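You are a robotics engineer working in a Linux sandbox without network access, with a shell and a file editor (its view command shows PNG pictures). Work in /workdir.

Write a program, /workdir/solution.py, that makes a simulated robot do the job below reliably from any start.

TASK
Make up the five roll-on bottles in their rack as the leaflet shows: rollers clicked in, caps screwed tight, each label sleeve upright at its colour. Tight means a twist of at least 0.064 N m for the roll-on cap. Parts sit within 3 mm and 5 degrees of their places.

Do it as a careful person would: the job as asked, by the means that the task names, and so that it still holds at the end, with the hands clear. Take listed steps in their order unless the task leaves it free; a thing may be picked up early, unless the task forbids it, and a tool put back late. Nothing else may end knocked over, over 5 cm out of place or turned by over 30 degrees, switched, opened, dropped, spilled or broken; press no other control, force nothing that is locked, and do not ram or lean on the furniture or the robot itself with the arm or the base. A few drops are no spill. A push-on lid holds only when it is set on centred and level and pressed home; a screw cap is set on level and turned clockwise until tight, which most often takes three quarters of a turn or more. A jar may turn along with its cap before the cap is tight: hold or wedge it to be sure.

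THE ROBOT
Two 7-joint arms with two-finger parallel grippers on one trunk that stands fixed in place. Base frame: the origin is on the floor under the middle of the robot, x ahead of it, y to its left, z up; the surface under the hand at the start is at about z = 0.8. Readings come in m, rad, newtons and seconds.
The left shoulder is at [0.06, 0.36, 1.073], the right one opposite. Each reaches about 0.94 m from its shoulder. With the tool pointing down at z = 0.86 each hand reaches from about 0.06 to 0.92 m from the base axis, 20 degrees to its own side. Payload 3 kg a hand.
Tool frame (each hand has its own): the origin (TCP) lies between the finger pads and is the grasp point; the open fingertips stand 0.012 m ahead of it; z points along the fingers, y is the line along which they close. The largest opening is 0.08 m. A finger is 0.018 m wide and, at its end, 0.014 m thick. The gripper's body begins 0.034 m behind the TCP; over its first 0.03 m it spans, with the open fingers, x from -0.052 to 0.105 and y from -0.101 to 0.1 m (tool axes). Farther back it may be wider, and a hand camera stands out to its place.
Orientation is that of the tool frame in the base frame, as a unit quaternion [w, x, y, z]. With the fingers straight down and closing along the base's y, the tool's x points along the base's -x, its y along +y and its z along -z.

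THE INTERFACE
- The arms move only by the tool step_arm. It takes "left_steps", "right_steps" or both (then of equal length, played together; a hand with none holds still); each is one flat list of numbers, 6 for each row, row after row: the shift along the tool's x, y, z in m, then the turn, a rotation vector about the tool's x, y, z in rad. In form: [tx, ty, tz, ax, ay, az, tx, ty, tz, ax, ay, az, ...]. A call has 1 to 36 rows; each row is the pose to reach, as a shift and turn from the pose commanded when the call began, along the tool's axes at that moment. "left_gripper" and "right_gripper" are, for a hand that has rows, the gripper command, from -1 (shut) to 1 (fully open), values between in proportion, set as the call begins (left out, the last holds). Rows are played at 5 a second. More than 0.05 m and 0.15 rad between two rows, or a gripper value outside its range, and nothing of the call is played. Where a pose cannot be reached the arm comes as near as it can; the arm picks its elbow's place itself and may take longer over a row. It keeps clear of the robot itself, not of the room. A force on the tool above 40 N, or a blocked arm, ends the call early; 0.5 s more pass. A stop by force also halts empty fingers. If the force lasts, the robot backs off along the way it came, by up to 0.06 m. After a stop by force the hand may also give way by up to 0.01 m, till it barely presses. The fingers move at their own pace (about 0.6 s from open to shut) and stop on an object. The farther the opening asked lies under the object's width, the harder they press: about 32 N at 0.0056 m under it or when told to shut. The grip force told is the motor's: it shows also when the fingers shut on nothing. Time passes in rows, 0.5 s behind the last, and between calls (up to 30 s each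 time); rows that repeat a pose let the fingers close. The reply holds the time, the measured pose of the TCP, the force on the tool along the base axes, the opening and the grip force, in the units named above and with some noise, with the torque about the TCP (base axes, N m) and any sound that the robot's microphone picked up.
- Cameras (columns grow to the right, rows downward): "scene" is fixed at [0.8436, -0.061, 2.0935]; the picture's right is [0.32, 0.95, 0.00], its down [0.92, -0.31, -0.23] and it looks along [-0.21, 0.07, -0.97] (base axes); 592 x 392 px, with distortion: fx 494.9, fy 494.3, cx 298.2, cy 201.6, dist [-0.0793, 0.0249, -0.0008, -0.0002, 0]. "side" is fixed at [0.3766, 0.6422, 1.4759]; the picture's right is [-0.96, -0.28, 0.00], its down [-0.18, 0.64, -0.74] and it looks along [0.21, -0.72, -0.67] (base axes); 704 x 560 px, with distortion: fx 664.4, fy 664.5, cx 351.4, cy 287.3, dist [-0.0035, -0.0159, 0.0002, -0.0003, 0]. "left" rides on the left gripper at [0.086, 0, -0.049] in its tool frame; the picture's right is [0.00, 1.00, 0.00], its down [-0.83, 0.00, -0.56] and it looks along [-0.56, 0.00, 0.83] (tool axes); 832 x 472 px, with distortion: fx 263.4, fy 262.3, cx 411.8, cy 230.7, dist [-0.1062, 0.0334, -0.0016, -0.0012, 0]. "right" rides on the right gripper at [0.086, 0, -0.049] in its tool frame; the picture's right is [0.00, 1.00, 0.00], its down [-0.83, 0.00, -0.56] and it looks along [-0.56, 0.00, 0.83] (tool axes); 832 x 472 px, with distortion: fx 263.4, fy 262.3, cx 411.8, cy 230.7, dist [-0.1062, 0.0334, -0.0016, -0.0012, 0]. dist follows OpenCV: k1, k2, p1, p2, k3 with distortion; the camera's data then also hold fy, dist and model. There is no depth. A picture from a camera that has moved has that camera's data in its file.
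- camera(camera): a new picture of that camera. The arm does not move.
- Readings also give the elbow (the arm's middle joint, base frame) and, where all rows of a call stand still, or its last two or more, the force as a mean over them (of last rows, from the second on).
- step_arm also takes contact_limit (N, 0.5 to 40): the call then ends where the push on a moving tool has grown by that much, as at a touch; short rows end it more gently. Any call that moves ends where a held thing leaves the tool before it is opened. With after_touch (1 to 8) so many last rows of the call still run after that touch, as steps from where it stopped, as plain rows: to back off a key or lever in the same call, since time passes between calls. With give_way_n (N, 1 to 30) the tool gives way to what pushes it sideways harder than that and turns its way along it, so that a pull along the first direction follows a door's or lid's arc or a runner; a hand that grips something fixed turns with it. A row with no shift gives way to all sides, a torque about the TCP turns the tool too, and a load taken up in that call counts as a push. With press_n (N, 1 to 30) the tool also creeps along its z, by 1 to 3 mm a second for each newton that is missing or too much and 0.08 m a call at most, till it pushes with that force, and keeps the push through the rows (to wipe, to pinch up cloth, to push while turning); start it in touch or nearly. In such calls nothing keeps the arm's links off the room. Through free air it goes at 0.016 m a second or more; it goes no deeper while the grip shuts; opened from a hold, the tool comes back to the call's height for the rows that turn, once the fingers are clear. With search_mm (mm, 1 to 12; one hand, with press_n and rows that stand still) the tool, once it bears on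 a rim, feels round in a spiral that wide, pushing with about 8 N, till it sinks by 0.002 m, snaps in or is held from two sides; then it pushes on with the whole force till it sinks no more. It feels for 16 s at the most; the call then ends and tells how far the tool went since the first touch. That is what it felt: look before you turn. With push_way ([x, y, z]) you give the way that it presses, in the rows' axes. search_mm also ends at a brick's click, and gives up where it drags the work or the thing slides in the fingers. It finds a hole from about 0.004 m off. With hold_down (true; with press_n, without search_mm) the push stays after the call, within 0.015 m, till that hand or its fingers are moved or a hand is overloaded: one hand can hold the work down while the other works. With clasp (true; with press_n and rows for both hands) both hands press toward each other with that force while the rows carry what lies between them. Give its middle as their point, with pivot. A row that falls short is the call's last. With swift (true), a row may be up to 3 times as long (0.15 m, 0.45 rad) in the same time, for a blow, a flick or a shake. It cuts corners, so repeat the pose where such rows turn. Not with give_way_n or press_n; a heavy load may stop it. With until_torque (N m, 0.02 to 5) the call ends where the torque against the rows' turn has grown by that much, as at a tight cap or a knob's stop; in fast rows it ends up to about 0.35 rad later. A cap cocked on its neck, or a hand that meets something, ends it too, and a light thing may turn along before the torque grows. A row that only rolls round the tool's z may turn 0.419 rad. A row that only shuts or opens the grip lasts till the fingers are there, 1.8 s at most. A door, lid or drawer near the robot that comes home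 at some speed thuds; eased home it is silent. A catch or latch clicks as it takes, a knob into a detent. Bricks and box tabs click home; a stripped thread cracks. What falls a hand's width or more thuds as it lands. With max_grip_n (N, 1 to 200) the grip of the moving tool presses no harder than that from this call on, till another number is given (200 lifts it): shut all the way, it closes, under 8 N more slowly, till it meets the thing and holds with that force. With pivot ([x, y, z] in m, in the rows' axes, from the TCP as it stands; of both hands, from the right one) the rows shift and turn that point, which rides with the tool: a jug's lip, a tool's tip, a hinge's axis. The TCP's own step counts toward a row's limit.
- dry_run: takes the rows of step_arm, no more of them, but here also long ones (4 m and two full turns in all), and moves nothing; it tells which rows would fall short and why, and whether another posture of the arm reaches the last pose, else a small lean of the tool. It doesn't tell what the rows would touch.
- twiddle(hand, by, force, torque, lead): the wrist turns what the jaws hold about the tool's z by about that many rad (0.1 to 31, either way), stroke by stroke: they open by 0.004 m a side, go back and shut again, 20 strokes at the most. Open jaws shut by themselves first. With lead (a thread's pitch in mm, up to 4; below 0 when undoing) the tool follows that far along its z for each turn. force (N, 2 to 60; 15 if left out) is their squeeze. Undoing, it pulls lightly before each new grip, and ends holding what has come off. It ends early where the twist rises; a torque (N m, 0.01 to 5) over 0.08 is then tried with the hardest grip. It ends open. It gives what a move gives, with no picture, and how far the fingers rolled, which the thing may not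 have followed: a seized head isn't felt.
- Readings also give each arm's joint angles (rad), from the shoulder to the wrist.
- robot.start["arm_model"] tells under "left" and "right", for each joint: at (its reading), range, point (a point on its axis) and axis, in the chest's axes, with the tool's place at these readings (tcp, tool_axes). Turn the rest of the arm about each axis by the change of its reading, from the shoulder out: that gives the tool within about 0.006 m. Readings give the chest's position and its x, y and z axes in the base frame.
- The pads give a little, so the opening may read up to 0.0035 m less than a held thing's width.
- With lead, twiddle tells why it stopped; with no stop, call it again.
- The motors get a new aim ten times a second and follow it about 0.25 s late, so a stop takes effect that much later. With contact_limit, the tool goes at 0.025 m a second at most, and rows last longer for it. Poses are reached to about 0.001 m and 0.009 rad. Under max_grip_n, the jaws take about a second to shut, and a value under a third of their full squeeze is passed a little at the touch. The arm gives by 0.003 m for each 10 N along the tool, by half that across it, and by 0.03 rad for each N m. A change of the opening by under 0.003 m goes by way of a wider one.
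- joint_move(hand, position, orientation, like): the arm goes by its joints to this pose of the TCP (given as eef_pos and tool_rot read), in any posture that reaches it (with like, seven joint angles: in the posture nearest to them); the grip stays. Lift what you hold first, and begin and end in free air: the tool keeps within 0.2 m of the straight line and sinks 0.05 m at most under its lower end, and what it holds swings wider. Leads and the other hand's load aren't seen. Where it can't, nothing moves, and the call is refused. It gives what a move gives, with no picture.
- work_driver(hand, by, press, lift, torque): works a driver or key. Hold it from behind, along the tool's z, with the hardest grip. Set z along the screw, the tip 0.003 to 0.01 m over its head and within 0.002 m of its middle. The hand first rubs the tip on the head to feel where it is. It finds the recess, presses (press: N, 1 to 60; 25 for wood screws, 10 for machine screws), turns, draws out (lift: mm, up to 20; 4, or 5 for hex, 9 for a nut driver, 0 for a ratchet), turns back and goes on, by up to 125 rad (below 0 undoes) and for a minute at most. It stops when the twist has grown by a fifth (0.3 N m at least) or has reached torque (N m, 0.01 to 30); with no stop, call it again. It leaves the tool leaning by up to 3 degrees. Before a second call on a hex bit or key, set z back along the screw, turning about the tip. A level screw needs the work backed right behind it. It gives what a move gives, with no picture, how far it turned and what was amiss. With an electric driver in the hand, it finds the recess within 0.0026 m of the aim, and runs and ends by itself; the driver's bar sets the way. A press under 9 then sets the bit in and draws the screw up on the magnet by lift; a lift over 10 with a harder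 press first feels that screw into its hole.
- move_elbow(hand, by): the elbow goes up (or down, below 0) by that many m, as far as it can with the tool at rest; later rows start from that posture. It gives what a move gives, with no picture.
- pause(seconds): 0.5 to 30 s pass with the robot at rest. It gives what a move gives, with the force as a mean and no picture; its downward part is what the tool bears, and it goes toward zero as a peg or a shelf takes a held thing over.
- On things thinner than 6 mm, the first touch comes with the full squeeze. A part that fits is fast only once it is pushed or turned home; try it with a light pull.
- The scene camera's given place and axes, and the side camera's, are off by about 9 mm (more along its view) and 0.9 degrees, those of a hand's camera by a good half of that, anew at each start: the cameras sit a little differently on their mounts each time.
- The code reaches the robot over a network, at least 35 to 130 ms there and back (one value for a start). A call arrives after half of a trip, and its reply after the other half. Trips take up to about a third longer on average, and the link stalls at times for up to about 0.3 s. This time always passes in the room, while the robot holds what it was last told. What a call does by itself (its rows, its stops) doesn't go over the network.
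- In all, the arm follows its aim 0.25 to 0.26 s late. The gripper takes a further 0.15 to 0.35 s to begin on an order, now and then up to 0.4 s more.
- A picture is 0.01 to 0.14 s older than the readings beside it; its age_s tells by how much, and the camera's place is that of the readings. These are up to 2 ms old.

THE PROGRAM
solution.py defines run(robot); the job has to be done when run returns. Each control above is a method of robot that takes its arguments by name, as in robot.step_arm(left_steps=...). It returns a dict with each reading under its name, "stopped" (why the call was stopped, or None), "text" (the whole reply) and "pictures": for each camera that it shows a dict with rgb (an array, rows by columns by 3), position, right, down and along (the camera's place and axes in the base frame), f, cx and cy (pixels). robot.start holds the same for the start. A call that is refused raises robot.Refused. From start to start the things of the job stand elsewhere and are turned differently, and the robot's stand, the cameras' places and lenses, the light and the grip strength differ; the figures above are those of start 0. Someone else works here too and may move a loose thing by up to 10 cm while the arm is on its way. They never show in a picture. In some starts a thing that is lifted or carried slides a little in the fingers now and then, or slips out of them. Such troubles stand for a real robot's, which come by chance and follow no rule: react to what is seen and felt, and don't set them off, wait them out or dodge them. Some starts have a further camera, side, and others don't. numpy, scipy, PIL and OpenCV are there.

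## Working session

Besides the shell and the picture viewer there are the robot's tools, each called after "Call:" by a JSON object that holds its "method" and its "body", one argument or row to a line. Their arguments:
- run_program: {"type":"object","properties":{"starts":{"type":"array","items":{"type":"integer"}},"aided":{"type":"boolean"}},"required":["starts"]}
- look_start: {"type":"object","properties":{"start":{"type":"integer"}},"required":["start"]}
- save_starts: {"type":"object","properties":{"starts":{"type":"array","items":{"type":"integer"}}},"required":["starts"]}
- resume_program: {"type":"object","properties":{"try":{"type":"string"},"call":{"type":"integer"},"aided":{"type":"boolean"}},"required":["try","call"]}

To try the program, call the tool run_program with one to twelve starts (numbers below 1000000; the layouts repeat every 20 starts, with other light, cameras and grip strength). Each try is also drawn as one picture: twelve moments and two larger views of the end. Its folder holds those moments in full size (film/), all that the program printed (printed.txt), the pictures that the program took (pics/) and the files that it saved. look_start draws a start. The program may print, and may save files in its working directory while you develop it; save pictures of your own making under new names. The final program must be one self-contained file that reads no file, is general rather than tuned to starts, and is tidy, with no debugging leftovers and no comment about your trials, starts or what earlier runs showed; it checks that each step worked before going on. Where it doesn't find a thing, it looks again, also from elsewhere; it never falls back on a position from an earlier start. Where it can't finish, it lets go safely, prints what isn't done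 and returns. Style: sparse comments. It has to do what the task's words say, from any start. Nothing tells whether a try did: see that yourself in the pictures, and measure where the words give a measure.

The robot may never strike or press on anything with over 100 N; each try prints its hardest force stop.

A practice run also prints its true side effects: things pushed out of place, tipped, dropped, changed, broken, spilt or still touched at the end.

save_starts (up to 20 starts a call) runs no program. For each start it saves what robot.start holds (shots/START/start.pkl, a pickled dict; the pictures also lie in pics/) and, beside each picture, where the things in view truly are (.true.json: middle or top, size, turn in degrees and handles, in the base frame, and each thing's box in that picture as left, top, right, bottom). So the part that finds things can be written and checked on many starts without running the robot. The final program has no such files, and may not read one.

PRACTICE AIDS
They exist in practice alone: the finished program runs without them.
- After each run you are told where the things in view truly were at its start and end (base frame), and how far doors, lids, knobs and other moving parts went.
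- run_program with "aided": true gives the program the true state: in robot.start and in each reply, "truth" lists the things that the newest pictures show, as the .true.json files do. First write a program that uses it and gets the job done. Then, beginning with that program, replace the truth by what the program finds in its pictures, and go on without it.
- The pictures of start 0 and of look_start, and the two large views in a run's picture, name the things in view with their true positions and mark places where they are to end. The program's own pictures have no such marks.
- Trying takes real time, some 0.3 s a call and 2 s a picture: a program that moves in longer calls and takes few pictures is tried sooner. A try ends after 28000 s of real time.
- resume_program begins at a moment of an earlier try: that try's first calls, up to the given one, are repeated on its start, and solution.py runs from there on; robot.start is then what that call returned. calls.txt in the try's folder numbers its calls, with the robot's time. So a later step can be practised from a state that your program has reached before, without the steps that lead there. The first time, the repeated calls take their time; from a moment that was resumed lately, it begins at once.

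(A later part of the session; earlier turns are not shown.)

```bash
cd /workdir && cat src/d_parts.py src/f_bench.py
```

```text
class Shape:
    """A solid of revolution: outline and rims as (radius, height) in mm, grip height, usual share of visible edges."""

    def __init__(self, outline, rims, grip, agreement):
        self.outline, self.rims = np.array(outline) * MM, np.array(rims) * MM
        self.radius, self.height = self.outline.max(0)
        self.grip, self.agreement = grip * MM, agreement
        flank = []
        for low, high in zip(self.outline, self.outline[1:]):
            count = int(round(np.linalg.norm(high - low) / self.height * 14))
            flank += [[*(low + (high - low) * (k + 0.5) / count), *unit(high - low)] for k in range(count)]
        self.flank = np.array(flank)

    def radius_at(self, height):
        return np.interp(height, self.outline[:, 1], self.outline[:, 0])


SLEEVE = Shape([(14.5, 0), (14.5, 26)], [(14.5, 0), (14.5, 26), (12.5, 26)], grip=24, agreement=0.8)
SHAPES = {
    "bottle": Shape([(10.6, 0), (12, 1.5), (12, 51.6), (9.5, 57), (9.5, 68)], [(11.4, 1), (12, 51.6), (7.3, 68)],
                    grip=48, agreement=0.66),
    "roller": Shape([(5.1, 0), (6.3, 2), (6.3, 7.9), (7.8, 8), (7.8, 17.4), (6.5, 20.7), (4.5, 21.1), (4, 22),
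                     (3.3, 22.8), (2.4, 23.4), (0.9, 24)], [(5.1, 0), (7.8, 8), (4.9, 20.7)],
                    grip=20.5, agreement=0.77),
    "cap": Shape([(11.8, 0), (12, 30.5), (10.5, 32)], [(11.8, 0), (12, 30.5), (10.5, 32)], grip=26.5, agreement=0.8),
    **{colour: SLEEVE for colour in HUES},
}
FREEDOM = np.diag([MM] * 3 + [0.05] * 3)


@dataclass(eq=False)
class Part:
    kind: str
    foot: np.ndarray
    axis: np.ndarray = field(default_factory=UP.copy)

    @property
    def shape(self):
        return SHAPES[self.kind]

    @property
    def name(self):
        return f"{self.kind} sleeve" if self.kind in HUES else self.kind

    @property
    def standing(self):
        return abs(self.axis[2]) > 0.9

    @property
    def upright(self):
        return self.axis[2] > 0.9

    @property
    def middle(self):
        return self.along(self.shape.height / 2)

    def along(self, height):
        return self.foot + self.axis * height

    def moved(self, shift, turn=(0, 0, 0)):
        axis = turned(turn) @ self.axis
        return Part(self.kind, self.middle + shift - axis * self.shape.height / 2, axis)

    def reversed(self):
        return Part(self.kind, self.along(self.shape.height), -self.axis)

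    def distance(self, points):
        offset = points - self.foot
        height = offset @ self.axis
        radial = np.linalg.norm(offset - height[..., None] * self.axis, axis=-1) - self.shape.radius_at(height)
        return np.maximum(radial, np.maximum(-height, height - self.shape.height))

    def overlaps(self, other):
        return self.distance(np.vstack([other.surface(), other.middle])).min() < -3 * MM

    def hides(self, eye, points, margin=1.5 * MM):
        rays = unit(points - eye)
        nearest = rays @ (self.middle - eye)
        size = np.hypot(self.shape.height / 2, self.shape.radius) + margin
        close = np.sum((self.middle - eye) ** 2) - nearest ** 2 < size ** 2
        depths = np.minimum(nearest[close, None] + np.linspace(-size, size, 30),
                            np.linalg.norm(points[close] - eye, axis=-1, keepdims=True))
        close[close] = (self.distance(eye + rays[close, None] * depths[..., None]) < margin).any(-1)
        return close

    def around(self, eye, angles):
        """Directions square to the axis, at the given angles from the side that faces the eye."""
        side = unit(np.cross(self.axis, eye - self.foot))[..., None, :]
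        return np.cos(angles)[:, None] * np.cross(side, self.axis) + np.sin(angles)[:, None] * side

    def surface(self):
        radial = self.around(self.foot + [0.3, 0.2, 1], np.arange(12) * np.pi / 6)
        heights = np.linspace(0, self.shape.height - MM, int(self.shape.height / (12 * MM)) + 2)
        return np.vstack([self.along(z + MM) + self.shape.radius_at(z) * radial for z in heights])

    def contour(self, eye):
        """Points of the edges seen from the eye, with their tangents and outward directions."""
        above = (eye - self.foot) @ self.axis
        away = np.linalg.norm(eye - self.along(above))
        r, z, dr, dz = self.shape.flank.T
        cosine = (r + dr / dz * (above - z)) / away
        r, z, dr, dz = np.tile(self.shape.flank[abs(cosine) < 1], (2, 1)).T[..., None]
        radial = self.around(eye, np.outer([-1, 1], np.arccos(cosine[abs(cosine) < 1])).ravel())
        edges = [(self.along(z) + r * radial, dr * radial + dz * self.axis, dz * radial - dr * self.axis)]
        radial = self.around(eye, np.arange(20) * np.pi / 10)
        edges += [(self.along(z) + r * radial, np.cross(self.axis, radial), radial) for r, z in self.shape.rims]
        points, tangents, outward = map(np.concatenate, zip(*edges))
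        seen = ~self.hides(eye, points, -0.3 * MM)
        return points[seen], tangents[seen], outward[seen]

    def patches(self, eye):
        """Points on the side that faces the eye, and points just beside the part."""
        heights = np.repeat([0.25, 0.5, 0.75, 0.95], 4) * self.shape.height
        radii = self.shape.radius_at(heights)[:, None]
        core = self.foot[..., None, :] + heights[:, None] * self.axis
        return (core + (radii - 1.2 * MM) * self.around(eye, np.tile([-0.9, -0.3, 0.3, 0.9], 4)),
                core[..., ::2, :] + (self.shape.radius + 6 * MM) * self.around(eye, np.tile([-1.57, 1.57], 4)))


def resting(kind, spots, axis):
    shape = SHAPES[kind]
    return Part(kind, spots + UP * (shape.height / 2 if axis[2] else shape.radius) - axis * shape.height / 2, axis)


def colour_match(views, part, others=(), doubt=1):
    """How much the part's place, and the place beside it, have the part's colour."""
    total, weight = [0, 0], [0, 0]
    for view in views:
        for k, points in enumerate(part.patches(view.eye)):
            seen = view.shows(points, others)
            total[k] = total[k] + (view.sample(part.kind, view.project(points)) * seen).sum(-1)
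            weight[k] = weight[k] + seen.sum(-1)
    return total[0] / (weight[0] + doubt), total[1] / (weight[1] + 1)


def visible_contours(views, part, others):
    for view in views:
        points, tangents, outward = part.contour(view.eye)
        seen = view.shows(points, others)
        if seen.mean() > 0.25:
            yield view, points[seen], *view.across(points[seen], tangents[seen], outward[seen])


def alignments(views, part, shifts, others, count):
    """The part shifted to the few places where its edges meet the most contrast, each with its score."""
    contrast = [np.zeros((len(shifts), 1))]
    for view, points, _, across in visible_contours(views, part, others):
        pixels = view.project(points + shifts[:, None])
        step = view.sample("rgb", pixels + 1.2 * across) - view.sample("rgb", pixels - 1.2 * across)
        contrast.append(np.sqrt(np.minimum(np.linalg.norm(step, axis=-1), 90)))
    colour = colour_match(views, Part(part.kind, part.foot + shifts, part.axis))[0]
    score = np.hstack(contrast).mean(1) * (0.5 + colour)
    for _ in range(count):
        best = shifts[score.argmax()]
        yield score.max(), part.moved(best)
        score[np.linalg.norm(shifts - best, axis=1) < 2.5 * MM] = 0


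def fit_part(views, part, freedom, others=()):
    """Fit the part's edges; each row of freedom is an allowed shift and turn. A true match scores about 1."""
    for reach in (3, 2, 1.5):
        edges = [(view, points, across, *view.edges(pixels, across, reach))
                 for view, points, pixels, across in visible_contours(views, part, others)]
        if sum(edge[4].sum() for edge in edges) < 10:
            return part, 0.0

        def errors(x):
            change = x[:-1] @ freedom
            turn, middle = turned(change[3:]), part.middle
            return np.concatenate([
                ((view.project((points - middle) @ turn.T + middle + change[:3]) - found) * across).sum(1)[good] + x[-1]
                for view, points, across, found, good in edges] + [x[:-1] * 0.05, x[-1:] * 2])

        fit = least_squares(errors, np.zeros(len(freedom) + 1), loss="cauchy", f_scale=reach / 4, max_nfev=15)
        part = part.moved(*np.split(fit.x[:-1] @ freedom, 2))
    return part, (abs(fit.fun[:-len(fit.x)]) < 0.7).sum() / sum(len(edge[1]) for edge in edges) / part.shape.agreement


def best_fit(views, part, shifts, turns, freedom, others=(), count=3):
    """The best match among the part's present pose and the most promising of the shifted and turned ones."""
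    guesses = [guess for turn in turns for guess in alignments(views, part.moved(0, turn), shifts, others, count)]
    fits = []
    for guess in [part] * (count > 1) + [guess for _, guess in sorted(guesses, key=lambda pair: -pair[0])[:count]]:
        found, agreement = fit_part(views, guess, freedom, others)
        inside, beside = colour_match(views, found, others)
        fits.append((found, agreement * ramp(inside - 0.5 * beside, 0.05, 0.3)))
    return max(fits, key=lambda fit: fit[1] - 0.12 * ramp(np.linalg.norm(fit[0].foot - part.foot), MM, 3 * MM))


def locate(views, part, others=(), span=9 * MM, count=3):
    """The part's exact place on the table near the given one, and how well it matches there."""
    shifts = grid((-span, -span), (span, span), span / 7, 0).reshape(-1, 3)
    shifts += np.outer(shifts @ part.axis, part.axis) * part.shape.height / 0.07
    turns, freedom = ((0,), FREEDOM[:2]) if part.standing else ((-0.15, 0, 0.15), FREEDOM[[0, 1, 5]])
    return best_fit(views, part, shifts, np.outer(turns, UP), freedom, others, count)


def locate_slid(views, part, tool):
    """The pose of a part that may have slid down between the pads of a tool with these axes."""
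    shifts = np.outer(np.arange(-14, 3, 0.5) * MM, UP)
    return best_fit(views, part, shifts, np.zeros((1, 3)), np.array([FREEDOM[2], tool[:, 1] @ FREEDOM[:3]]), count=6)


def locate_swung(views, part, tool):
    """The pose of a part that may have shifted and swung any way between the pads."""
    shifts = grid((-14 * MM, -14 * MM), (14 * MM, 14 * MM), MM, 0).reshape(-1, 3)[:, [0, 2, 1]] @ tool.T
    turns = np.outer(np.linspace(-0.6, 0.6, 17), tool[:, 1])
    return best_fit(views, part, shifts, turns, np.vstack([FREEDOM[:3], tool[:, 1] @ FREEDOM[3:]]))


def candidates(views, kind, spots, axes, count, others=(), backdrop=()):
    """The likeliest poses of a part among the spots, by the colour that the views show there and the backdrop lacks."""
    shape = SHAPES[kind]
    front = [[-0.7 * shape.radius, 0, z * (shape.height if axes[0][2] else 2 * shape.radius)] for z in (0.3, 0.8)]
    spots = spots[mean_likeness(views, kind, spots[:, None] + front, others) > 0.2]
    scores = np.zeros((len(axes), len(spots)))
    for way, axis in enumerate(axes):
        (inside, beside), (old_inside, old_beside) = (
            colour_match(group, resting(kind, spots, axis), others, 8 if backdrop else 1) for group in (views, backdrop))
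        scores[way] = inside - old_inside - 0.8 * np.maximum(beside - old_beside, 0)
    for _ in range(count):
        if not scores.size or scores.max() < 0.2:
            break
        way, spot = np.unravel_index(scores.argmax(), scores.shape)
        yield resting(kind, spots[spot], axes[way])
        scores[np.ix_(np.array(axes) @ axes[way] > 0.5, apart(spots, spots[spot]) < 18 * MM)] = 0


def lettering(view, sleeve):
    """The print on the third of a sleeve that faces the camera, which holds its word once."""
    radial = sleeve.around(view.eye, np.arange(-32, 32) * np.pi / 96)
    points = sleeve.along(np.linspace(7, 19, 25)[:, None, None] * MM) + sleeve.shape.radius * radial
    shade = view.sample("rgb", view.project(points)).mean(-1) + 1
    shade /= shade[[0, 1, -2, -1]].mean(0)
    shade -= shade.mean(1, keepdims=True)
    return shade / (np.linalg.norm(shade) + 1e-9)


def resemblance(print_a, print_b):
    return max((print_a * np.roll(print_b, shift, (0, 1))).sum() for shift in product(range(-3, 4), range(64)))


def holds_roller(views, sleeve):
    overhead = max(views, key=lambda view: unit(view.eye - sleeve.middle)[2])
    return mean_likeness([overhead], "roller", sleeve.middle + UP * 2 * MM + np.array(HEADINGS) * 4 * MM) > 0.15


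def closedness(view, cap, others):
    """Above zero if the cap's top shows an even face, below zero if it shows a hollow."""
    top = cap.along(cap.shape.height)
    face = top + np.vstack([r * MM * cap.around(view.eye, np.arange(12) * np.pi / 6) for r in (2.5, 5, 7.5)])
    facing = unit(view.eye - top) @ cap.axis
    dim, bright = np.percentile(view.sample("rgb", view.project(face)).mean(-1), (10, 90)) + 0.5
    return (dim / bright - 0.55) * max(0, facing - 0.3) * view.shows(face, others).all()


@dataclass
class Leaflet:
    foot: np.ndarray
    yaw: float

    def surface(self, half_width, height, step):
        y, z, _ = grid((-half_width, 0), (half_width, height), step, 0).reshape(-1, 3).T
        return self.foot[..., None, :] + np.c_[z * LEAFLET_SLOPE, y, z] @ spin(self.yaw).T

    def distance(self, point):
        return (self.foot - point) @ spin(self.yaw)[:, 0]

    def covers(self, points):
        local = (points - self.foot) @ spin(self.yaw)
        return (local[..., 0] > -5 * MM) & (abs(local[..., 1]) < LEAFLET_HALF_WIDTH)


def fit_leaflet(views, rack):
    """The leaning plane behind the rack on which the views show the same print."""
    feet = rack.top - UP * RACK_HEIGHT + np.outer(np.arange(0.035, 0.2, 1.5 * MM), [1, 0, 0])
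    fits = []
    for yaw in np.radians(np.arange(-4, 5)):
        points = Leaflet(feet, yaw).surface(0.17, 0.2, 0.008)
        seen = np.array([view.shows(points) for view in views])
        detail = np.array([view.sample("detail", view.project(points)) for view in views]) * seen
        energy = (detail ** 2).sum(0)
        match = (detail.sum(0) ** 2 - energy).sum(1) / ((energy * (seen.sum(0) - 1)).sum(1) + 1e-6)
        fits.append((match.max(), Leaflet(feet[match.argmax()], yaw)))
    return max(fits, key=lambda fit: fit[0])[1]


def nearest(views, point, count):
    return sorted(views, key=lambda view: np.linalg.norm(view.eye - point))[:count]


def best_first(fits):
    return sorted(fits, key=lambda fit: -fit[1])


def in_plain_view(view, part, others):
    return view.shows(part.patches(view.eye)[0], others).mean() > 0.8


class Bench:
    """What is known of the things on the table."""

    def __init__(self, rack, views):
        self.rack, self.table = rack, rack.top[2] - RACK_HEIGHT
        self.colours, self.leaflet = label_colours(views, rack), fit_leaflet(views, rack)
        self.placed, self.finished = [[] for _ in HOLES], set()
        self.strayed, self.prints, self.backdrop, self.hideouts = set(), {}, [], []
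        self.loose, self.bumps, self.clutter, self.ground = [], [], np.zeros((0, 3)), np.zeros((0, 3))

    def seated(self, step, hole, rack=None):
        foot = at((rack or self.rack).hole(hole), self.table + SEATS[step])
        return Part(self.colours[hole] if step == "sleeve" else step, foot)

    def parts(self, but=None, full_rack=None):
        """All parts but those at the given one's place, with a full rack in place of the real one if given."""
        racked = [self.seated(step, hole, full_rack) for hole in HOLES
                  for step in (SEATS if full_rack else self.placed[hole])]
        return [part for part in self.loose + racked if but is None or apart(part.middle, but.middle) > 8 * MM]

    def obstacles(self, but=None, full_rack=None):
        fixed = [(full_rack or self.rack).surface(), self.leaflet.surface(LEAFLET_HALF_WIDTH, 0.3, 0.012), self.clutter]
        return np.vstack(fixed + self.bumps + [part.surface() for part in self.parts(but, full_rack)])

    def hides(self, eye, part):
        return any(other.hides(eye, part.surface()).mean() > 0.3 for other in self.parts(part))

    def note_placed(self, step, hole):
        self.placed[hole].append(step)
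        self.finished.discard((step, hole))

    def to_do(self):
        return [(step, hole) for step, hole in product(SEATS, HOLES)
                if step not in self.placed[hole] or (step, hole) not in self.finished]

    def seat_match(self, views, step, hole):
        """How well the views show the part in its seat; NaN if they do not show the seat."""
        seat = self.seated(step, hole)
        others = self.parts(seat)
        views = nearest([view for view in views if in_plain_view(view, seat, others)], seat.foot, 3)
        return fit_part(views, seat, FREEDOM[:2], others)[1] * colour_match(views, seat, others)[0] if views else np.nan

    def missing(self):
        kinds = [part.kind for part in self.parts()]
        return [kind for kind in SHAPES for _ in range((1 if kind in HUES else 5) - kinds.count(kind))]

    def find_rack(self, views):
        """Update the rack's pose, searching afresh if it has been moved; tells whether it was found."""
        def fitted(guess):
            fits = (fit_rack(view, guess, self.parts()) for view in nearest(views, guess.top, 3)) if guess else ()
            return next(filter(None, fits), None)

        rack = fitted(self.rack) or fitted(search_rack(views, self.rack.top[2]))
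        DEV.log('rack', rack and (rack.top - self.rack.top) * 1e3, rack and np.degrees(rack.yaw - self.rack.yaw))  #DEV
        self.rack = rack or self.rack
        return rack is not None

    def review_rack(self, views):
        """Note parts that have left the rack, and missing ones that have fallen into their seat."""
        for hole, steps in enumerate(self.placed):
            while steps and self.seat_match(views, steps[-1], hole) < 0.17:
                DEV.log('LEFT RACK', hole, steps)  #DEV
                steps.pop()
            for step in list(SEATS)[len(steps):][:1]:
                if self.seated(step, hole).kind in self.missing() and self.seat_match(views, step, hole) > 0.5:
                    DEV.log('FELL IN', hole, step)  #DEV
                    self.note_placed(step, hole)

    def inset(self, spots):
        """How far the spots lie inside the stretch of table on which things have stood."""
        hull = cv2.convexHull(self.ground[:, :2].astype(np.float32))
        return np.array([cv2.pointPolygonTest(hull, tuple(spot[:2]), True) for spot in spots])

    def find_parts(self, views, fallen_too):
        spots = grid((0.4, -0.6), (0.92, 0.62), 4 * MM, self.table).reshape(-1, 3)
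        spots = spots[(self.rack.distance(spots) > 4 * MM) & ~self.leaflet.covers(spots)]
        shown = [part for part in self.loose if any(in_plain_view(view, part, self.parts(part)) for view in views)]
        self.loose = [part for part in self.loose if part not in shown]
        self.add_parts(views, shown, 0.7)
        self.strayed.update(self.missing() if fallen_too else ())
        for least in (0.85, 0.7):
            self.add_parts(views, self.guess_parts(views, spots, fallen_too), least)
        self.add_parts(views, [part for part in shown if self.has_place_for(part)], 0.5)
        self.hideouts = [part for part in self.loose
                         if part.kind in HUES and "roller" in self.missing() and holds_roller(views, part)]
        if not fallen_too or "cap" not in self.missing():
            self.find_clutter(views, spots)
        self.ground = np.vstack([self.ground, self.rack.surface()] + [part.surface() for part in self.loose])
        self.backdrop = self.backdrop or [view.without(part.surface() for part in self.loose) for view in views]

    def find_clutter(self, views, spots):
        for height in (CLUTTER_HEIGHT, 2 * MM):
            spots = spots[mean_likeness(views, "grey", spots[:, None] + UP * height, self.parts()) > 0.7]
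        tops = spots + UP * CLUTTER_HEIGHT
        for part in self.loose:
            tops = tops[part.distance(tops) > 6 * MM]
        self.clutter = (tops + grid((-3 * MM, -3 * MM), (3 * MM, 3 * MM), 6 * MM, 0)[:, :, None]).reshape(-1, 3)

    def guess_parts(self, views, spots, fallen_too):
        for kind, count in Counter(self.missing()).items():
            yield from candidates(views, kind, spots, [UP], 4 + 2 * count, self.parts())
            if fallen_too:
                known = [part.surface() for part in self.parts()]
                bare = spots[cKDTree(self.clutter).query(spots)[0] > CLUTTER_HEIGHT + MM]
                yield from candidates([view.without(known + [self.rack.body()]) for view in views], kind, bare,
                                      HEADINGS, 30, backdrop=self.backdrop)
                for axes in ([UP], HEADINGS):
                    yield from candidates([view.without(known) for view in views], kind, self.rack.surface(), axes, 20)

    def refit(self, views, part, match):
        """Fit a part afresh, either way round, for as long as its match improves."""
        fits = [locate(nearest(views, part.foot, 4), way, self.parts()) for way in (part, part.reversed())]
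        found, better = best_first((way, fit * (0.8 + 0.2 * self.has_place_for(way))) for way, fit in fits)[0]
        return self.refit(views, found, better) if better > match + 0.02 else (part, match)

    def add_parts(self, views, guesses, least):
        fits = best_first(locate(nearest(views, part.foot, 4), part, self.parts(), count=1) for part in guesses)
        unsure = [part for part, match in fits if match > 0.4 and (not part.standing or part.kind in self.strayed & {"cap"})]
        fits = [fit for fit in fits if fit[0].standing] + [self.refit(views, part, 0) for part in unsure[:8]]
        for part, match in best_first(fits):
            if match > 0.45 and part.kind in self.missing() and self.has_place_for(part):
                if part.standing:
                    part, match = locate(nearest(views, part.foot, 4), part, self.parts(), 3 * MM, 1)
                DEV.log('found', part.kind, part.foot * 1e3, part.axis, least, match)  #DEV
                if match > least + 0.04 * (not part.standing):
                    self.loose.append(part.reversed() if self.is_reversed(views, part) else part)

    def has_place_for(self, part):
        clear = part.middle[2] > self.rack.top[2] or self.rack.distance(part.middle) > part.shape.radius - 3 * MM
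        return clear and not any(other.overlaps(part) for other in self.parts())

    def is_reversed(self, views, part):
        """Tell the ends of a strayed cap apart by its hollow, and those of a sleeve by its print."""
        def evidence(way):
            if part.kind == "cap":
                return sum(closedness(view, way, others) for view in views)
            side_on = [view for view in views if abs(unit(view.eye - way.middle) @ way.axis) < 0.9]
            clear = nearest([view for view in side_on if in_plain_view(view, part, others)], way.middle, 4)
            return sum(resemblance(lettering(view, way), self.prints[way.kind]) for view in clear) / 10

        others, in_doubt = self.parts(part), part.kind in self.strayed & {"cap", *self.prints}
        return in_doubt and evidence(part.reversed()) > evidence(part) + (0.04 if part.standing else 0.01)

    def disturbed(self, view, near):
        """Whether a part that should be in plain view has gone from its place."""
        for part in self.loose:
            others = self.parts(part)
            if apart(part.foot, near) < 0.17 and in_plain_view(view, part, others):
                if colour_match([view], part, others)[0] < 0.1:
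                    DEV.log('GONE', part.kind, part.foot * 1e3)  #DEV
                    return True
        return False

    def free_spots(self, near):
        """Empty places among the things on the table, the roomiest and nearest first."""
        spots = grid(self.ground.min(0), self.ground.max(0), 0.01, self.table).reshape(-1, 3)
        spots = spots[self.inset(spots) > 0.01]
        obstacles = self.obstacles()
        room = cKDTree(obstacles[:, :2]).query(spots[:, :2])[0]
        worth = np.minimum(room, 0.04) - 0.05 * apart(spots, near)
        return [spots[k] for k in np.argsort(-worth) if room[k] > 0.02]
```

```bash
cd /workdir && cat src/e_hand.py; cat dev.py exp.py tmp/e3.py
```

```text
class Setback(Exception):
    """A step did not go as planned."""


def required(found, complaint):
    if not found:
        raise Setback(complaint)
    return found


@dataclass
class Pose:
    """A place of the TCP; lean tips the fingers away from the camera's side."""
    place: np.ndarray
    yaw: float = 0.0
    lean: float = 0.0

    @property
    def axes(self):
        return Rotation.from_euler("ZY", [self.yaw, -self.lean]).as_matrix() @ TOOL_DOWN

    @property
    def eye(self):
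        return self.place + self.axes @ CAMERA_PLACE

    def shifted(self, shift):
        return Pose(self.place + shift, self.yaw, self.lean)

    def at_height(self, z):
        return Pose(at(self.place, z), self.yaw, self.lean)

    def way_to(self, goal, step, turn):
        shift, yaw, lean = goal.place - self.place, goal.yaw - self.yaw, goal.lean - self.lean
        count = int(max(np.linalg.norm(shift) / step, np.hypot(yaw, lean) / turn)) + 1
        return [Pose(self.place + shift * t, self.yaw + yaw * t, self.lean + lean * t)
                for t in np.arange(1, count + 1) / count]

    def to_world(self, part):
        return Part(part.kind, self.place + self.axes @ part.foot, self.axes @ part.axis)

    def to_tool(self, part):
        return Part(part.kind, (part.foot - self.place) @ self.axes, part.axis @ self.axes)


def opening(load):
    return (load.shape.height if abs(load.axis[1]) > 0.9 else 2 * load.shape.radius) + 7 * MM


class Hand:
    def __init__(self, robot, name):
        self.robot, self.name, self.side = robot, name, 1 if name == "left" else -1
        start = robot.start
        self.shoulder = np.add(start["chest position"], start["arm_model"][name]["point"][0])
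        self.home = Pose(self.shoulder + [0.36, 0.06 * self.side, 0])
        self.mount, self.offsets, self.load, self.sounds = np.zeros(6), [], None, ""
        self.read(start)

    def read(self, reply):
        self.place = np.array(reply[f"{self.name}_eef_pos"])
        self.axes = Rotation.from_quat(np.roll(reply[f"{self.name}_tool_rot"], -1)).as_matrix()
        self.gap = reply[f"{self.name}_finger_gap"]
        self.force = np.array(reply[f"{self.name}_contact_force"])  #DEV
        self.sounds += str(reply.get("heard", ""))

    def easiest_yaw(self, place):
        away = place - self.shoulder
        return np.arctan2(away[1], away[0]) - self.side * np.pi / 4

    def unwound(self, pose):
        middle = self.easiest_yaw(pose.place)
        return Pose(pose.place, middle + wrap(pose.yaw - middle), pose.lean)

    @property
    def pose(self):
        yaw = np.arctan2(-self.axes[0, 1], self.axes[1, 1])
        return self.unwound(Pose(self.place, yaw, np.arctan2(-self.axes[2, 0], -self.axes[2, 2])))

    @property
    def carried(self):
        return self.pose.to_world(self.load)

    def reaches(self, pose, spare=0.0):
        along = pose.axes[:, 2]
        arm = pose.place - WRIST_BACK * along - self.shoulder
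        arm -= WRIST_ASIDE * unit(arm - (arm @ along) * along)
        return 0.25 < np.linalg.norm(arm) < STRETCH - spare and (self.shoulder + arm)[2] > TABLE_ABOUT + 0.125 \
            and abs(pose.yaw - self.easiest_yaw(pose.place)) < WRIST_TURN

    def works_at(self, pose, spare=0.0):
        return self.reaches(pose, spare) and self.reaches(pose.at_height(TABLE_ABOUT + 0.16), spare - 5 * MM)

    def within_reach(self, pose):
        while not self.reaches(pose, 0.01) and apart(pose.place, self.shoulder) > 0.5:
            pose = pose.shifted(unit(at(self.shoulder - pose.place, 0)) * 5 * MM)
        return pose

    def rows(self, poses):
        return [np.r_[(pose.place - self.place) @ self.axes, Rotation.from_matrix(self.axes.T @ pose.axes).as_rotvec()]
                for pose in poses]

    def play(self, rows, gap=None, **options):
        options[f"{self.name}_steps"] = np.ravel(rows).tolist()
        if gap is not None:
            options[f"{self.name}_gripper"] = float(np.clip(2 * gap / WIDE - 1, -1, 1))
        try:
            reply = self.robot.step_arm(**options)
        except self.robot.Refused as refusal:
            raise Setback(f"a move was refused: {refusal}") from refusal
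        self.read(reply)
        DEV.call(self, reply, options)  #DEV
        self.check_grip()
        return reply["stopped"]

    def follow(self, poses, gap=None, **options):
        """Go through the poses; tells why the arm stopped early, if it did."""
        for first in range(0, len(poses), 20):
            stopped = self.play(self.rows(poses[first:first + 20]), gap, **options)
            if stopped:
                return stopped
        return None

    def go(self, *goals, gap=None):
        poses = [self.pose]
        for goal in goals:
            poses += poses[-1].way_to(goal, 0.025 if self.load else 0.04, 0.13) + [goal]
        stopped = self.follow(poses[1:], gap)
        if not stopped and 5 * MM < np.linalg.norm(self.place - goals[-1].place) < 0.03:
            stopped = self.follow([goals[-1]] * 2)
        if stopped or np.linalg.norm(self.place - goals[-1].place) > 8 * MM:
            raise Setback(f"the {self.name} arm stopped short: {stopped}")

    def settle(self, goal, within=0.25 * MM):
        for _ in range(5):
            if apart(self.place, goal.place) < within:
                break
            self.follow([goal] * 2)

    def lower(self, goal, force=3.0, step=3 * MM):
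        """Go down gently; tells whether something was touched."""
        return bool(self.follow(self.pose.way_to(goal, step, 0.05), contact_limit=force))

    def grip(self, gap):
        self.play(np.zeros((4, 6)), gap)

    def twist(self, angle, step, press, torque):
        """Turn clockwise while pressing down; tells why the hand stopped early, if it did."""
        turns = np.r_[np.zeros(4), np.linspace(0, angle, int(abs(angle) / step) + 2)]
        stopped = self.play(np.outer(turns, np.eye(6)[5]), press_n=press, until_torque=torque)
        if not stopped:
            self.play(np.zeros((5, 6)), press_n=1)
        return stopped

    def release(self):
        gap, self.load = opening(self.load), None
        self.grip(gap)

    def track_load(self, view):
        """Note how far the load has slid down between the pads; tells whether it was recognised there."""
        found, match = locate_slid([view], self.carried, self.axes)
        slide = (found.foot - self.carried.foot)[2]
        DEV.log('held', found.kind, slide * 1e3, match, self.gap * 1e3)  #DEV
        if match > 0.55 and abs(slide) > 1.5 * MM:
            self.load = self.pose.to_tool(self.carried.moved(UP * slide))
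        return match > 0.45

    def check_grip(self):
        if self.load and self.gap < self.load.shape.radius:
            name, self.load = self.load.name, None
            raise Setback(f"the {name} is not in the fingers")
        # Fingers that have closed further on a bottle now hold it by its neck.
        if self.load and self.load.kind == "bottle" and self.gap < 19 * MM and self.load.foot[2] < 55 * MM:
            self.load = self.load.moved(self.load.axis * -18 * MM)

    def look(self):
        picture = self.robot.camera(camera=self.name)["pictures"][self.name]
        self.offsets.append(self.place + self.axes @ CAMERA_PLACE - picture["position"])
        DEV.picture(self, picture)  #DEV
        return View(picture, np.mean(self.offsets, 0), self.mount, self.gap)


def gripper_boxes(gap):
    """Middles and half sizes, in the tool frame, of the fingers, palm, side block, camera, its strut and the wrist."""
    face = gap / 2 / MM
    finger = [(-9, 9, face, face + 14.5, -5, 12), (-10, 10, face, face + 17.5, -9, -5),
              (-10, 10, face, face + 21, -14, -9), (-11, 11, face + 3, face + 26, -34, -14)]
    boxes = finger + [(x0, x1, -y1, -y0, z0, z1) for x0, x1, y0, y1, z0, z1 in finger] + [
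        (-20, 20, -102, 102, -107, -34), (-52, -20, -17, 17, -80, -44), (75, 97, -13, 13, -60, -46),
        (70, 108, -13, 13, -80, -60), (20, 70, -8, 8, -92, -62), (-48, 48, -90, 90, -260, -107)]
    boxes = np.reshape(boxes, (-1, 3, 2)) * MM
    return boxes.mean(2), np.diff(boxes)[..., 0] / 2


def clearance(pose, gap, obstacles, table):
    """The gripper's least distance from the obstacle points on its way down; negative if it would meet the table."""
    middles, halves = gripper_boxes(gap)
    axes = pose.axes
    if (pose.place[2] + middles @ axes[2] - halves @ abs(axes[2])).min() < table + 0.5 * MM:
        return -1.0
    near = obstacles[apart(obstacles, pose.place) < 0.14 + 0.25 * abs(pose.lean)] - pose.place
    local = np.vstack([near - UP * lift * MM for lift in (range(0, 21, 5) if abs(pose.lean) > 0.1 else (0,))]) @ axes
    return np.sqrt((np.maximum(abs(local[:, None] - middles) - halves, 0) ** 2).sum(-1).min(initial=1))


def poses_holding(load, goal):
    """The poses of the tool that bring a part held like this to the goal."""
    slant, heading = np.arctan2(-load.axis[0], -load.axis[2]), np.arctan2(goal.axis[1], goal.axis[0])
    if goal.standing:
        lean = slant if goal.upright else wrap(slant + np.pi)
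        ways = [(yaw, lean) for yaw in np.radians(np.arange(-180, 180, 6)) if abs(load.axis[1]) < 0.9]
    elif abs(load.axis[1]) > 0.9:
        ways = [(heading - load.axis[1] * np.pi / 2, lean) for lean in LOW_SLANTS]
    else:
        ways = [(heading, wrap(slant - np.pi / 2)), (heading + np.pi, wrap(slant + np.pi / 2))]
    poses = [Pose(goal.foot, yaw, lean) for yaw, lean in ways if abs(lean) < 1]
    return [pose.shifted(-pose.axes @ load.foot) for pose in poses]




class Dev:
    def begin(s, robot):
        import time
        np.set_printoptions(suppress=True, precision=2, linewidth=200)
        s.f = open('out.txt', 'w'); s.n = 0; s.p = 0; s.g = open('log.pkl', 'wb'); s.truth = robot.start.get('truth') or []; s.cpu = time.process_time
    def log(s, *a):
        print(f'#{s.n} p{s.p-1}', *[round(float(x), 2) if isinstance(x, (float, np.floating)) else x for x in a], file=s.f, flush=True)
    def dump(s, *a):
        import pickle
        pickle.dump(a, s.g); s.g.flush()
    def picture(s, hand, pic):
        s.n += 1; s.p += 1
        s.dump('pic', s.n, hand.name, {**pic, 'rgb': None}, np.mean(hand.offsets, 0), hand.mount.copy(), hand.gap, hand.place, hand.axes, hand.load and vars(hand.load))
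    def checkpoint(s, job):
        b = job.bench
        s.dump('state', s.n, dict(rack=vars(b.rack), table=b.table, colours=b.colours, leaflet=vars(b.leaflet), placed=b.placed, finished=b.finished, loose=[vars(p) for p in b.loose], clutter=b.clutter, ground=b.ground, prints=b.prints,
               mounts=[h.mount for h in job.hands], offsets=[np.mean(h.offsets, 0) for h in job.hands], active=job.hands.index(job.active)))
    def call(s, hand, d, o):
        s.n += 1; P = hand.pose; T = d.get('truth') or []
        near = lambda t: np.hypot(*(np.array(t['centre']) - P.place)[:2]) < .02 and 'rack' not in t['name']
        tr = ['%s%s y%d t%d' % (t['name'][-4:], np.round((t['centre'] - P.place) * 1e3).astype(int), t['yaw'], t['tilt']) for t in T if near(t)]
        tr += ['MOVED %s%s y%d t%d' % (t['name'], t['centre'], t['yaw'], t['tilt']) for t in T if not near(t) and not any(u['name'] == t['name'] and np.linalg.norm(np.subtract(u['centre'], t['centre'])) < .0025 for u in s.truth)]
        s.truth = s.truth + [t for t in T if t not in s.truth and not near(t)] + [t for t in T if near(t) and hand.load is None and t not in s.truth]
        ex = [l[:230].replace("the force on the tool changed by as much as was asked; the commanded pose now lies on the row's line, as far along as the tool got", 'CONTACT') for l in d['text'].split('\n') if not l.startswith(('time', 'left_', 'right_', 'chest', 'left joints', 'right joints'))]
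        print(f'   {s.n} t{d["time"]:.0f}', hand.name[0], np.round(P.place * 1e3, 1), '%.2f %.2f' % (P.yaw, P.lean), 'F', hand.force, 'T', d[hand.name + '_torque'][2], 'g%.1f' % (hand.gap * 1e3),
              *[f'{k[:5]}={v}' for k, v in o.items() if not k.startswith(hand.name)], *ex, *tr, file=s.f, flush=True)


DEV = Dev()


def restore(robot, state):
    job = Job(robot); b = job.bench = Bench.__new__(Bench)
    b.rack = Rack(**state['rack']); b.leaflet = Leaflet(**state['leaflet']); b.loose = [Part(**p) for p in state['loose']]; b.bumps = []; b.prints = state.get('prints', {})
    for k in ('table', 'colours', 'clutter', 'ground'): setattr(b, k, state[k])
    b.placed = state.get('placed', state.get('done')); b.finished = state.get('finished', {(s, h) for h in range(5) for s in b.placed[h]})
    for h, m, o in zip(job.hands, state['mounts'], state['offsets']): h.mount = m; h.offsets = [o] * 20
    job.active = job.hands[state['active']]
    return job
# usage: python exp.py file.py [run call] -> solution.py = dev build + STATE (last checkpoint at or before call) + file (redefines run; job=restore(robot,STATE))
import sys,glob,pickle
s=''.join(open(f).read() for f in sorted(glob.glob('src/*.py')))+open('dev.py').read()+'\n'
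if len(sys.argv)>2:
    f=open(f'runs/{sys.argv[2]}/log.pkl','rb');st=None
    while f.peek():
        r=pickle.load(f)
        if r[0]=='state' and r[1]<=int(sys.argv[3]): st=r
    print('state of call',st[1]);s+=f'import pickle\nSTATE=pickle.loads({pickle.dumps(st[2])!r})\n'
s+=open(sys.argv[1]).read()
open('solution.py','w').write(s); compile(s,'s','exec')

def run(robot):
    DEV.begin(robot)
    rng = np.random.default_rng(int(abs(robot.start['left_eef_pos'][1]) * 1e6) + int(robot.start['pictures']['left']['f'] * 100))
    when = {s: int(rng.integers(0, 5)) for s in SEATS}; count = Counter(); pending = []
    insert, follow = Job.insert, Hand.follow
    def my_insert(self, hand, step, hole):
        if count[step] == when[step]: pending.append(1)
        count[step] += 1
        return insert(self, hand, step, hole)
    def my_follow(self, poses, gap=None, **o):
        if pending and self.load and len(poses) > 5:
            pending.clear(); k = int(rng.integers(1, len(poses) - 4))
            follow(self, poses[:k]); load = self.load
            DEV.log('DROP', load.kind, self.place * 1e3)
            follow(self, poses[k:], opening(load))
            self.grip(0)
        return follow(self, poses, gap, **o)
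    Job.insert, Hand.follow = my_insert, my_follow
    Job(robot).work()
```

```bash
cd /workdir && sed -n 1,290p src/g_job.py
```

```text
def grasp_of(kind, slant=0.0, height=None, contact=(0, 0, 0)):
    """A part in the tool frame, slanted against the fingers, with the given height of it at the contact point."""
    axis = np.array([-np.sin(slant), 0, -np.cos(slant)])
    return Part(kind, np.array(contact) * MM - axis * (height or SHAPES[kind].grip), axis)


def grasps_for(part):
    """The ways to hold a part, best first. Only the first one for a fallen part can give it a quarter turn."""
    kind, shape = part.kind, part.shape
    righting = grasp_of(kind, 0.63, 0.72 * shape.height, (-5.5, 0, 8.2))
    if part.upright:
        return [grasp_of(kind, slant) for slant in SLANTS] + [grasp_of(kind, 0, shape.grip + 6 * MM)]
    if part.standing:
        return [load.reversed() for load in [righting] + grasps_for(part.reversed())]
    across = [grasp_of(kind, side * np.pi / 2 + slant, share * shape.height, (0, 0, 8))
              for share, slant, side in product((0.53, 0.8, 0.25), LOW_SLANTS, (1, -1))]
    by_ends = [Part(kind, np.array([x, 0, 8]) * MM - axis * shape.height / 2, axis)
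               for x, axis in product((0, 5.5, -5.5), np.outer((1, -1), [0.0, 1, 0]))]
    return [righting] + across + by_ends


class Job:
    def __init__(self, robot):
        self.hands = [Hand(robot, "left"), Hand(robot, "right")]
        self.active, self.bench = self.hands[0], None
        self.surveys, self.just_surveyed = -1, True

    @property
    def table(self):
        return self.bench.table if self.bench else TABLE_ABOUT

    def other(self, hand):
        return self.hands[hand is self.hands[0]]

    def safe_height(self, hand, lean=0.0):
        hanging = max(TIP, hand.load.surface()[:, 2].max()) if hand.load else TIP
        tallest = MOUTHS["sleeve"] if self.bench and any(self.bench.placed) else SHAPES["bottle"].height
        return self.table + tallest + 15 * MM + hanging + 0.03 * max(abs(hand.pose.lean), abs(lean))

    def rise(self, hand):
        if hand.place[2] < self.safe_height(hand) - 5 * MM:
            hand.go(hand.pose.at_height(self.safe_height(hand)))

    def cross(self, hand, goal, gap=None):
        """Go up, across and gently down to the goal."""
        start, safe = hand.pose, self.safe_height(hand, goal.lean)
        ends = [pose.at_height(max(safe, pose.place[2])) for pose in (start, goal)]
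        straightened = [Pose(end.place, end.yaw) for end in ends if abs(end.lean) > 0.4]
        hand.go(ends[0], *straightened, ends[1], gap=gap)
        if goal.place[2] < safe and hand.lower(goal, step=5 * MM):
            raise Setback(f"something is in the {hand.name} hand's way")

    def park(self, hand):
        if np.linalg.norm(hand.place - hand.home.place) > 0.02:
            self.cross(hand, hand.home)

    def travel(self, hand, goal, gap=None):
        self.park(self.other(hand))
        self.active = hand
        self.cross(hand, goal, gap)

    def look_from(self, hand, place, yaw=0.0, lean=0.0):
        self.travel(hand, hand.within_reach(Pose(np.array(place), yaw, lean)), None if hand.load else WIDE)
        return hand.look()

    def sweep(self, hand):
        x, z, yaw = SWEEPS[self.surveys % len(SWEEPS)]
        return [self.look_from(hand, [x, hand.side * y, self.table + z], hand.side * yaw) for y in (0.35, 0.21, 0.07)]

    def feel_rack(self, hand, rack):
        """Touch the rack's top with the shut fingers to learn its height."""
        spot = min(rack.world([[-0.09, 0, 0], [0.09, 0, 0]]), key=lambda point: apart(point, hand.shoulder))
        self.travel(hand, Pose(spot + UP * (TIP + 0.02)), 0)
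        touched = hand.lower(Pose(spot + UP * (TIP - 0.02)))
        DEV.log('rack height', (hand.place[2] - TIP) * 1e3)  #DEV
        if not touched:
            raise Setback("the rack is not where it was seen")
        return Rack(at(rack.top, hand.place[2] - TIP), rack.yaw)

    def get_bearings(self):
        """Find the rack, calibrate both hand cameras on it and take stock of the table."""
        views, close_views, height = [], [], None
        self.surveys += 1
        for hand in self.hands:
            hand.mount = np.zeros(6)
            sweep = self.sweep(hand)
            rack = search_rack(sweep, height or TABLE_ABOUT + RACK_HEIGHT)
            if rack is None:
                raise Setback("the rack is not in sight")
            if height is None:
                rack = self.feel_rack(hand, rack)
                height = rack.top[2]
            close = [self.look_from(hand, rack.top + shift, yaw, lean) for shift, yaw, lean in CALIBRATION_VIEWS]
            rack = calibrate(close + sweep[-1:], rack)
            DEV.log('calibrated', hand.name, hand.mount * 1e3, rack and rack.top * 1e3, rack and np.degrees(rack.yaw))  #DEV
            if rack is None:
                raise Setback("the views of the rack do not agree")
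            views, close_views = views + sweep, close_views + close
        self.bench = Bench(rack, close_views)
        DEV.log('leaflet', (self.bench.leaflet.foot - rack.top) * 1e3, self.bench.leaflet.yaw)  #DEV
        self.bench.find_parts(views, fallen_too=False)
        if self.bench.missing():
            self.survey()

    def view_rack(self, hand):
        return self.look_from(hand, self.bench.rack.top + [-0.03, 0.04 * hand.side, 0.14], 0, -0.15)

    def survey(self):
        self.surveys += 1
        views = []
        for hand in [self.active] if self.active.load else [self.active, self.other(self.active)]:
            views += self.sweep(hand) + [self.view_rack(hand)]
        required(self.bench.find_rack(views), "the rack is not in sight")
        self.bench.find_parts(views, fallen_too=True)
        self.bench.review_rack(views)
        self.just_surveyed = True

    def plan(self, hand, load, goal, least=3 * MM, full_rack=None):
        """The roomiest pose that has the load at the goal, with the least margin asked for; or None."""
        obstacles, best, found = self.bench.obstacles(goal, full_rack), -np.inf, None
        for pose in sorted(map(hand.unwound, poses_holding(load, goal)), key=lambda pose: abs(pose.yaw)):
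            twist = 3 * MM * abs(pose.yaw)
            if AMPLE_ROOM - twist > best and hand.works_at(pose, least - 6 * MM):
                room = clearance(pose, opening(load), obstacles, self.table)
                worth = min(room, AMPLE_ROOM) - twist - 4 * max(0, 3 * MM - room)
                if room > least and worth > best:
                    best, found = worth, pose
        return found

    def plan_grasp(self, hand, part, least=3 * MM):
        return next((load for load in grasps_for(part) if self.plan(hand, load, part, least)), None)

    def plan_insertion(self, hand, load, step, hole, least=1.5 * MM):
        """The pose in which to let go of a part at its hole; a sleeve slides the last of the way by itself."""
        seat = self.bench.seated(step, hole)
        poses = (self.plan(hand, load, seat.moved(UP * short), least) for short in RELEASE_SHORT[step])
        return next(filter(None, poses), None)

    def plan_spot(self, hand, load, near, taker, rack=None):
        """A free place to stand the load, or else to lay it, at which the taker can grip it in the best way."""
        rack, obstacles = rack or self.bench.rack, self.bench.obstacles(Part(load.kind, near))
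        axes = [UP] if load.axis[2] < -0.7 else HEADINGS if load.axis[2] < 0.83 else [-UP]
        for spot, axis in product(self.bench.free_spots(near), axes):
            goal = resting(load.kind, spot, axis)
            if rack.distance(spot) > 0.04 and taker.reaches(Pose(goal.middle), 0.01) \
                    and goal.distance(obstacles).min() > 5 * MM and self.plan(hand, load, goal, 5 * MM) \
                    and self.plan(taker, grasps_for(goal)[0], goal, 5 * MM, rack):
                return goal
        raise Setback("there is no free spot on the table")

    def vantage(self, hand, part, grip):
        """The pose over a grip, turned aside if a taller neighbour would hide the part from the camera."""
        place = at(grip.place, self.safe_height(hand, grip.lean))
        poses = [Pose(place, grip.yaw + turn, grip.lean) for turn in (0, 0.6, -0.6, 1.2, -1.2)]
        clear = (pose for pose in poses if hand.reaches(pose, -0.01) and not self.bench.hides(pose.eye, part))
        return next(clear, poses[0])

    def sight(self, hand, part):
        """Look at a loose part from above, note exactly where it is, and make sure of its neighbours."""
        view = hand.look()
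        found, match = locate([view], part, self.bench.parts(part))
        DEV.log('sight', part.kind, found.foot * 1e3, (found.foot - part.foot) * 1e3, match)  #DEV
        if match < (0.45 if apart(found.foot, part.foot) < 2 * MM else 0.65):
            self.bench.loose.remove(part)
            raise Setback(f"the {part.name} is not where it was seen")
        mistaken = self.bench.is_reversed([view], found)
        found = found.reversed() if mistaken else found
        part.foot, part.axis = found.foot, found.axis
        required(not mistaken, f"the {part.name} is the other way round")
        if not self.just_surveyed and self.bench.disturbed(view, part.foot):
            raise Setback("things have been moved")
        self.just_surveyed = False

    def pick(self, hand, part, load):
        def aim():
            return required(self.plan(hand, load, part, 0), f"there is no room to grip the {part.name}")

        self.travel(hand, self.vantage(hand, part, aim()), opening(load))
        self.sight(hand, part)
        pose = aim()
        above = pose.at_height(part.surface()[:, 2].max() + TIP + 8 * MM)
        hand.go(pose.at_height(hand.place[2]), above)
        hand.settle(above, MM)
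        if hand.lower(pose, step=4 * MM):
            pose = pose.at_height(hand.place[2] + MM)
        view = hand.look()
        match = locate([view], part, self.bench.parts(part), 3 * MM)[1]
        DEV.log('between', part.kind, match)  #DEV
        if match < 0.1 and not self.bench.hides(view.eye, part):
            self.bench.loose.remove(part)
            raise Setback(f"the {part.name} is not between the fingers")
        if pose.to_world(load).foot[2] > part.foot[2] + 5 * MM:
            self.bench.bumps += [hand.place + hand.axes @ [0, side * (hand.gap / 2 + 9 * MM), TIP] for side in (-1, 1)]
            raise Setback(f"something is in the way at the {part.name}")
        if part.kind in HUES and part.upright and not self.bench.hides(view.eye, part):
            self.bench.prints.setdefault(part.kind, lettering(view, part))
        hand.settle(pose, 0.5 * MM)
        hand.grip(0)
        hand.load = load.moved((hand.pose.to_tool(part).middle - load.middle) * [1, 0, 1])
        DEV.log('load', hand.load.foot * 1e3, load.axis, hand.gap * 1e3)  #DEV
        self.bench.loose.remove(part)
        self.bench.bumps = []
        hand.check_grip()

    def inspect(self, hand):
        """Measure with both cameras how the load sits in the fingers."""
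        helper = self.other(hand)
        place = np.array([self.bench.rack.top[0] - 0.11, 0.06 * hand.side, self.safe_height(hand) + 0.01])
        self.travel(hand, Pose(place, -0.8 * hand.side))
        self.cross(helper, Pose(place + [0, -0.19 * hand.side, 0.03], 1.5 * hand.side), WIDE)
        hand.play(np.zeros((1, 6)))
        views = [hand.look(), helper.look()]
        slid, swung = locate_slid(views, hand.carried, hand.axes), locate_swung(views, hand.carried, hand.axes)
        found, match = swung if swung[1] > slid[1] + 0.1 else slid
        DEV.log('INSPECT', hand.load.foot * 1e3, hand.load.axis, hand.pose.to_tool(found).foot * 1e3, hand.pose.to_tool(found).axis, slid[1], swung[1])  #DEV
        if match > 0.55:
            hand.load = hand.pose.to_tool(found)
            hand.load.foot[1] -= hand.load.middle[1]

    def has_room(self, hand, pose, gap, part):
        return hand.reaches(pose, -8 * MM) and clearance(pose, gap, self.bench.obstacles(part), self.table) > 2 * MM

    def open_wide(self, hand, part):
        """A pad can catch on a part, so open as wide as there is room for and give it time to come free."""
        gaps = opening(hand.load or part) + np.array([6.5, 8.5, 12.5, 17.5]) * MM
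        gap = max((gap for gap in gaps if self.has_room(hand, hand.pose, gap, part)), default=gaps[0])
        hand.load = None
        hand.play(np.zeros((10, 6)), gap)

    def set_down(self, hand, goal):
        def aim():
            return required(self.plan(hand, hand.load, goal, MM), f"there is no room to set the {goal.name} down")

        self.travel(hand, aim().shifted(UP * 0.015))
        if not hand.track_load(hand.look()):
            self.inspect(hand)
            self.travel(hand, aim().shifted(UP * 0.015))
        hand.lower(hand.pose.shifted(goal.foot - hand.carried.foot - UP * 3 * MM), 2)
        if hand.carried.foot[2] > goal.foot[2] + 8 * MM:
            raise Setback("the spot is not free")
        self.open_wide(hand, goal)
        self.bench.loose.append(goal)

    def relay(self, hand, part, taker, rack=None):
        load = required(self.plan_grasp(hand, part) or self.plan_grasp(hand, part, 0.5 * MM),
                        f"there is no room to grip the {part.name}")
        goal = self.plan_spot(hand, load, part.foot, taker, rack)
        DEV.log('RELAY', hand.name, part.kind, part.foot * 1e3, goal.foot * 1e3)  #DEV
        self.pick(hand, part, load)
        self.set_down(hand, goal)

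    def hover(self, hand, step, hole):
        """Bring the load over its hole, allowing for slides and for a moved rack; gives the pose for letting go."""
        for attempt in range(4):
            pose = required(self.plan_insertion(hand, hand.load, step, hole), f"there is no room to put in the {step}")
            foot = pose.to_world(hand.load).foot
            self.travel(hand, pose.shifted(UP * (self.table + MOUTHS[step] + 0.018 - foot[2])))
            view = hand.look()
            required(self.bench.find_rack([view]), "the rack is not in sight")
            if not hand.track_load(view) and attempt == 0:
                self.inspect(hand)
            elif apart(self.bench.rack.hole(hole), foot) < 4 * MM:
                return pose.shifted(at(self.bench.rack.hole(hole), foot[2]) - pose.to_world(hand.load).foot)
        raise Setback("the rack keeps moving")

    def insert(self, hand, step, hole):
        mouth = self.table + MOUTHS[step]
        for nudges in (NUDGES[[0, 0]], NUDGES):
            pose = self.hover(hand, step, hole)
            bottom = pose.to_world(hand.load).foot
            for nudge in nudges:
                aim = pose.shifted(bottom + spin(pose.yaw) @ nudge - pose.to_world(hand.load).foot)
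                entry = aim.shifted(UP * (mouth + 2.5 * MM - bottom[2]))
                if not hand.lower(entry):
                    hand.settle(entry)
                    touched = hand.lower(aim.shifted(UP * (0 if step == "sleeve" else -5 * MM)))
                    required(touched or step in ("bottle", "sleeve"), f"nothing bears the {step}")
                if hand.carried.foot[2] > bottom[2] + 2.5 * MM:
                    hand.track_load(hand.look())
                DEV.log('short', (hand.carried.foot[2] - bottom[2]) * 1e3)  #DEV
                if hand.carried.foot[2] < bottom[2] + 3.5 * MM:
                    return
                hand.go(hand.pose.shifted(UP * max(3 * MM, mouth + 5 * MM - hand.carried.foot[2])))
            self.inspect(hand)
        raise Setback(f"the {step} does not go in")

    def press_top(self, hand, seat, force):
        """Press on a part with the shut fingers; gives how far it stands proud of its seat."""
        home = Pose(seat.along(seat.shape.height + TIP), hand.pose.yaw)
        hand.go(hand.pose.at_height(home.place[2] + 0.014), home.shifted(UP * 0.014))
```

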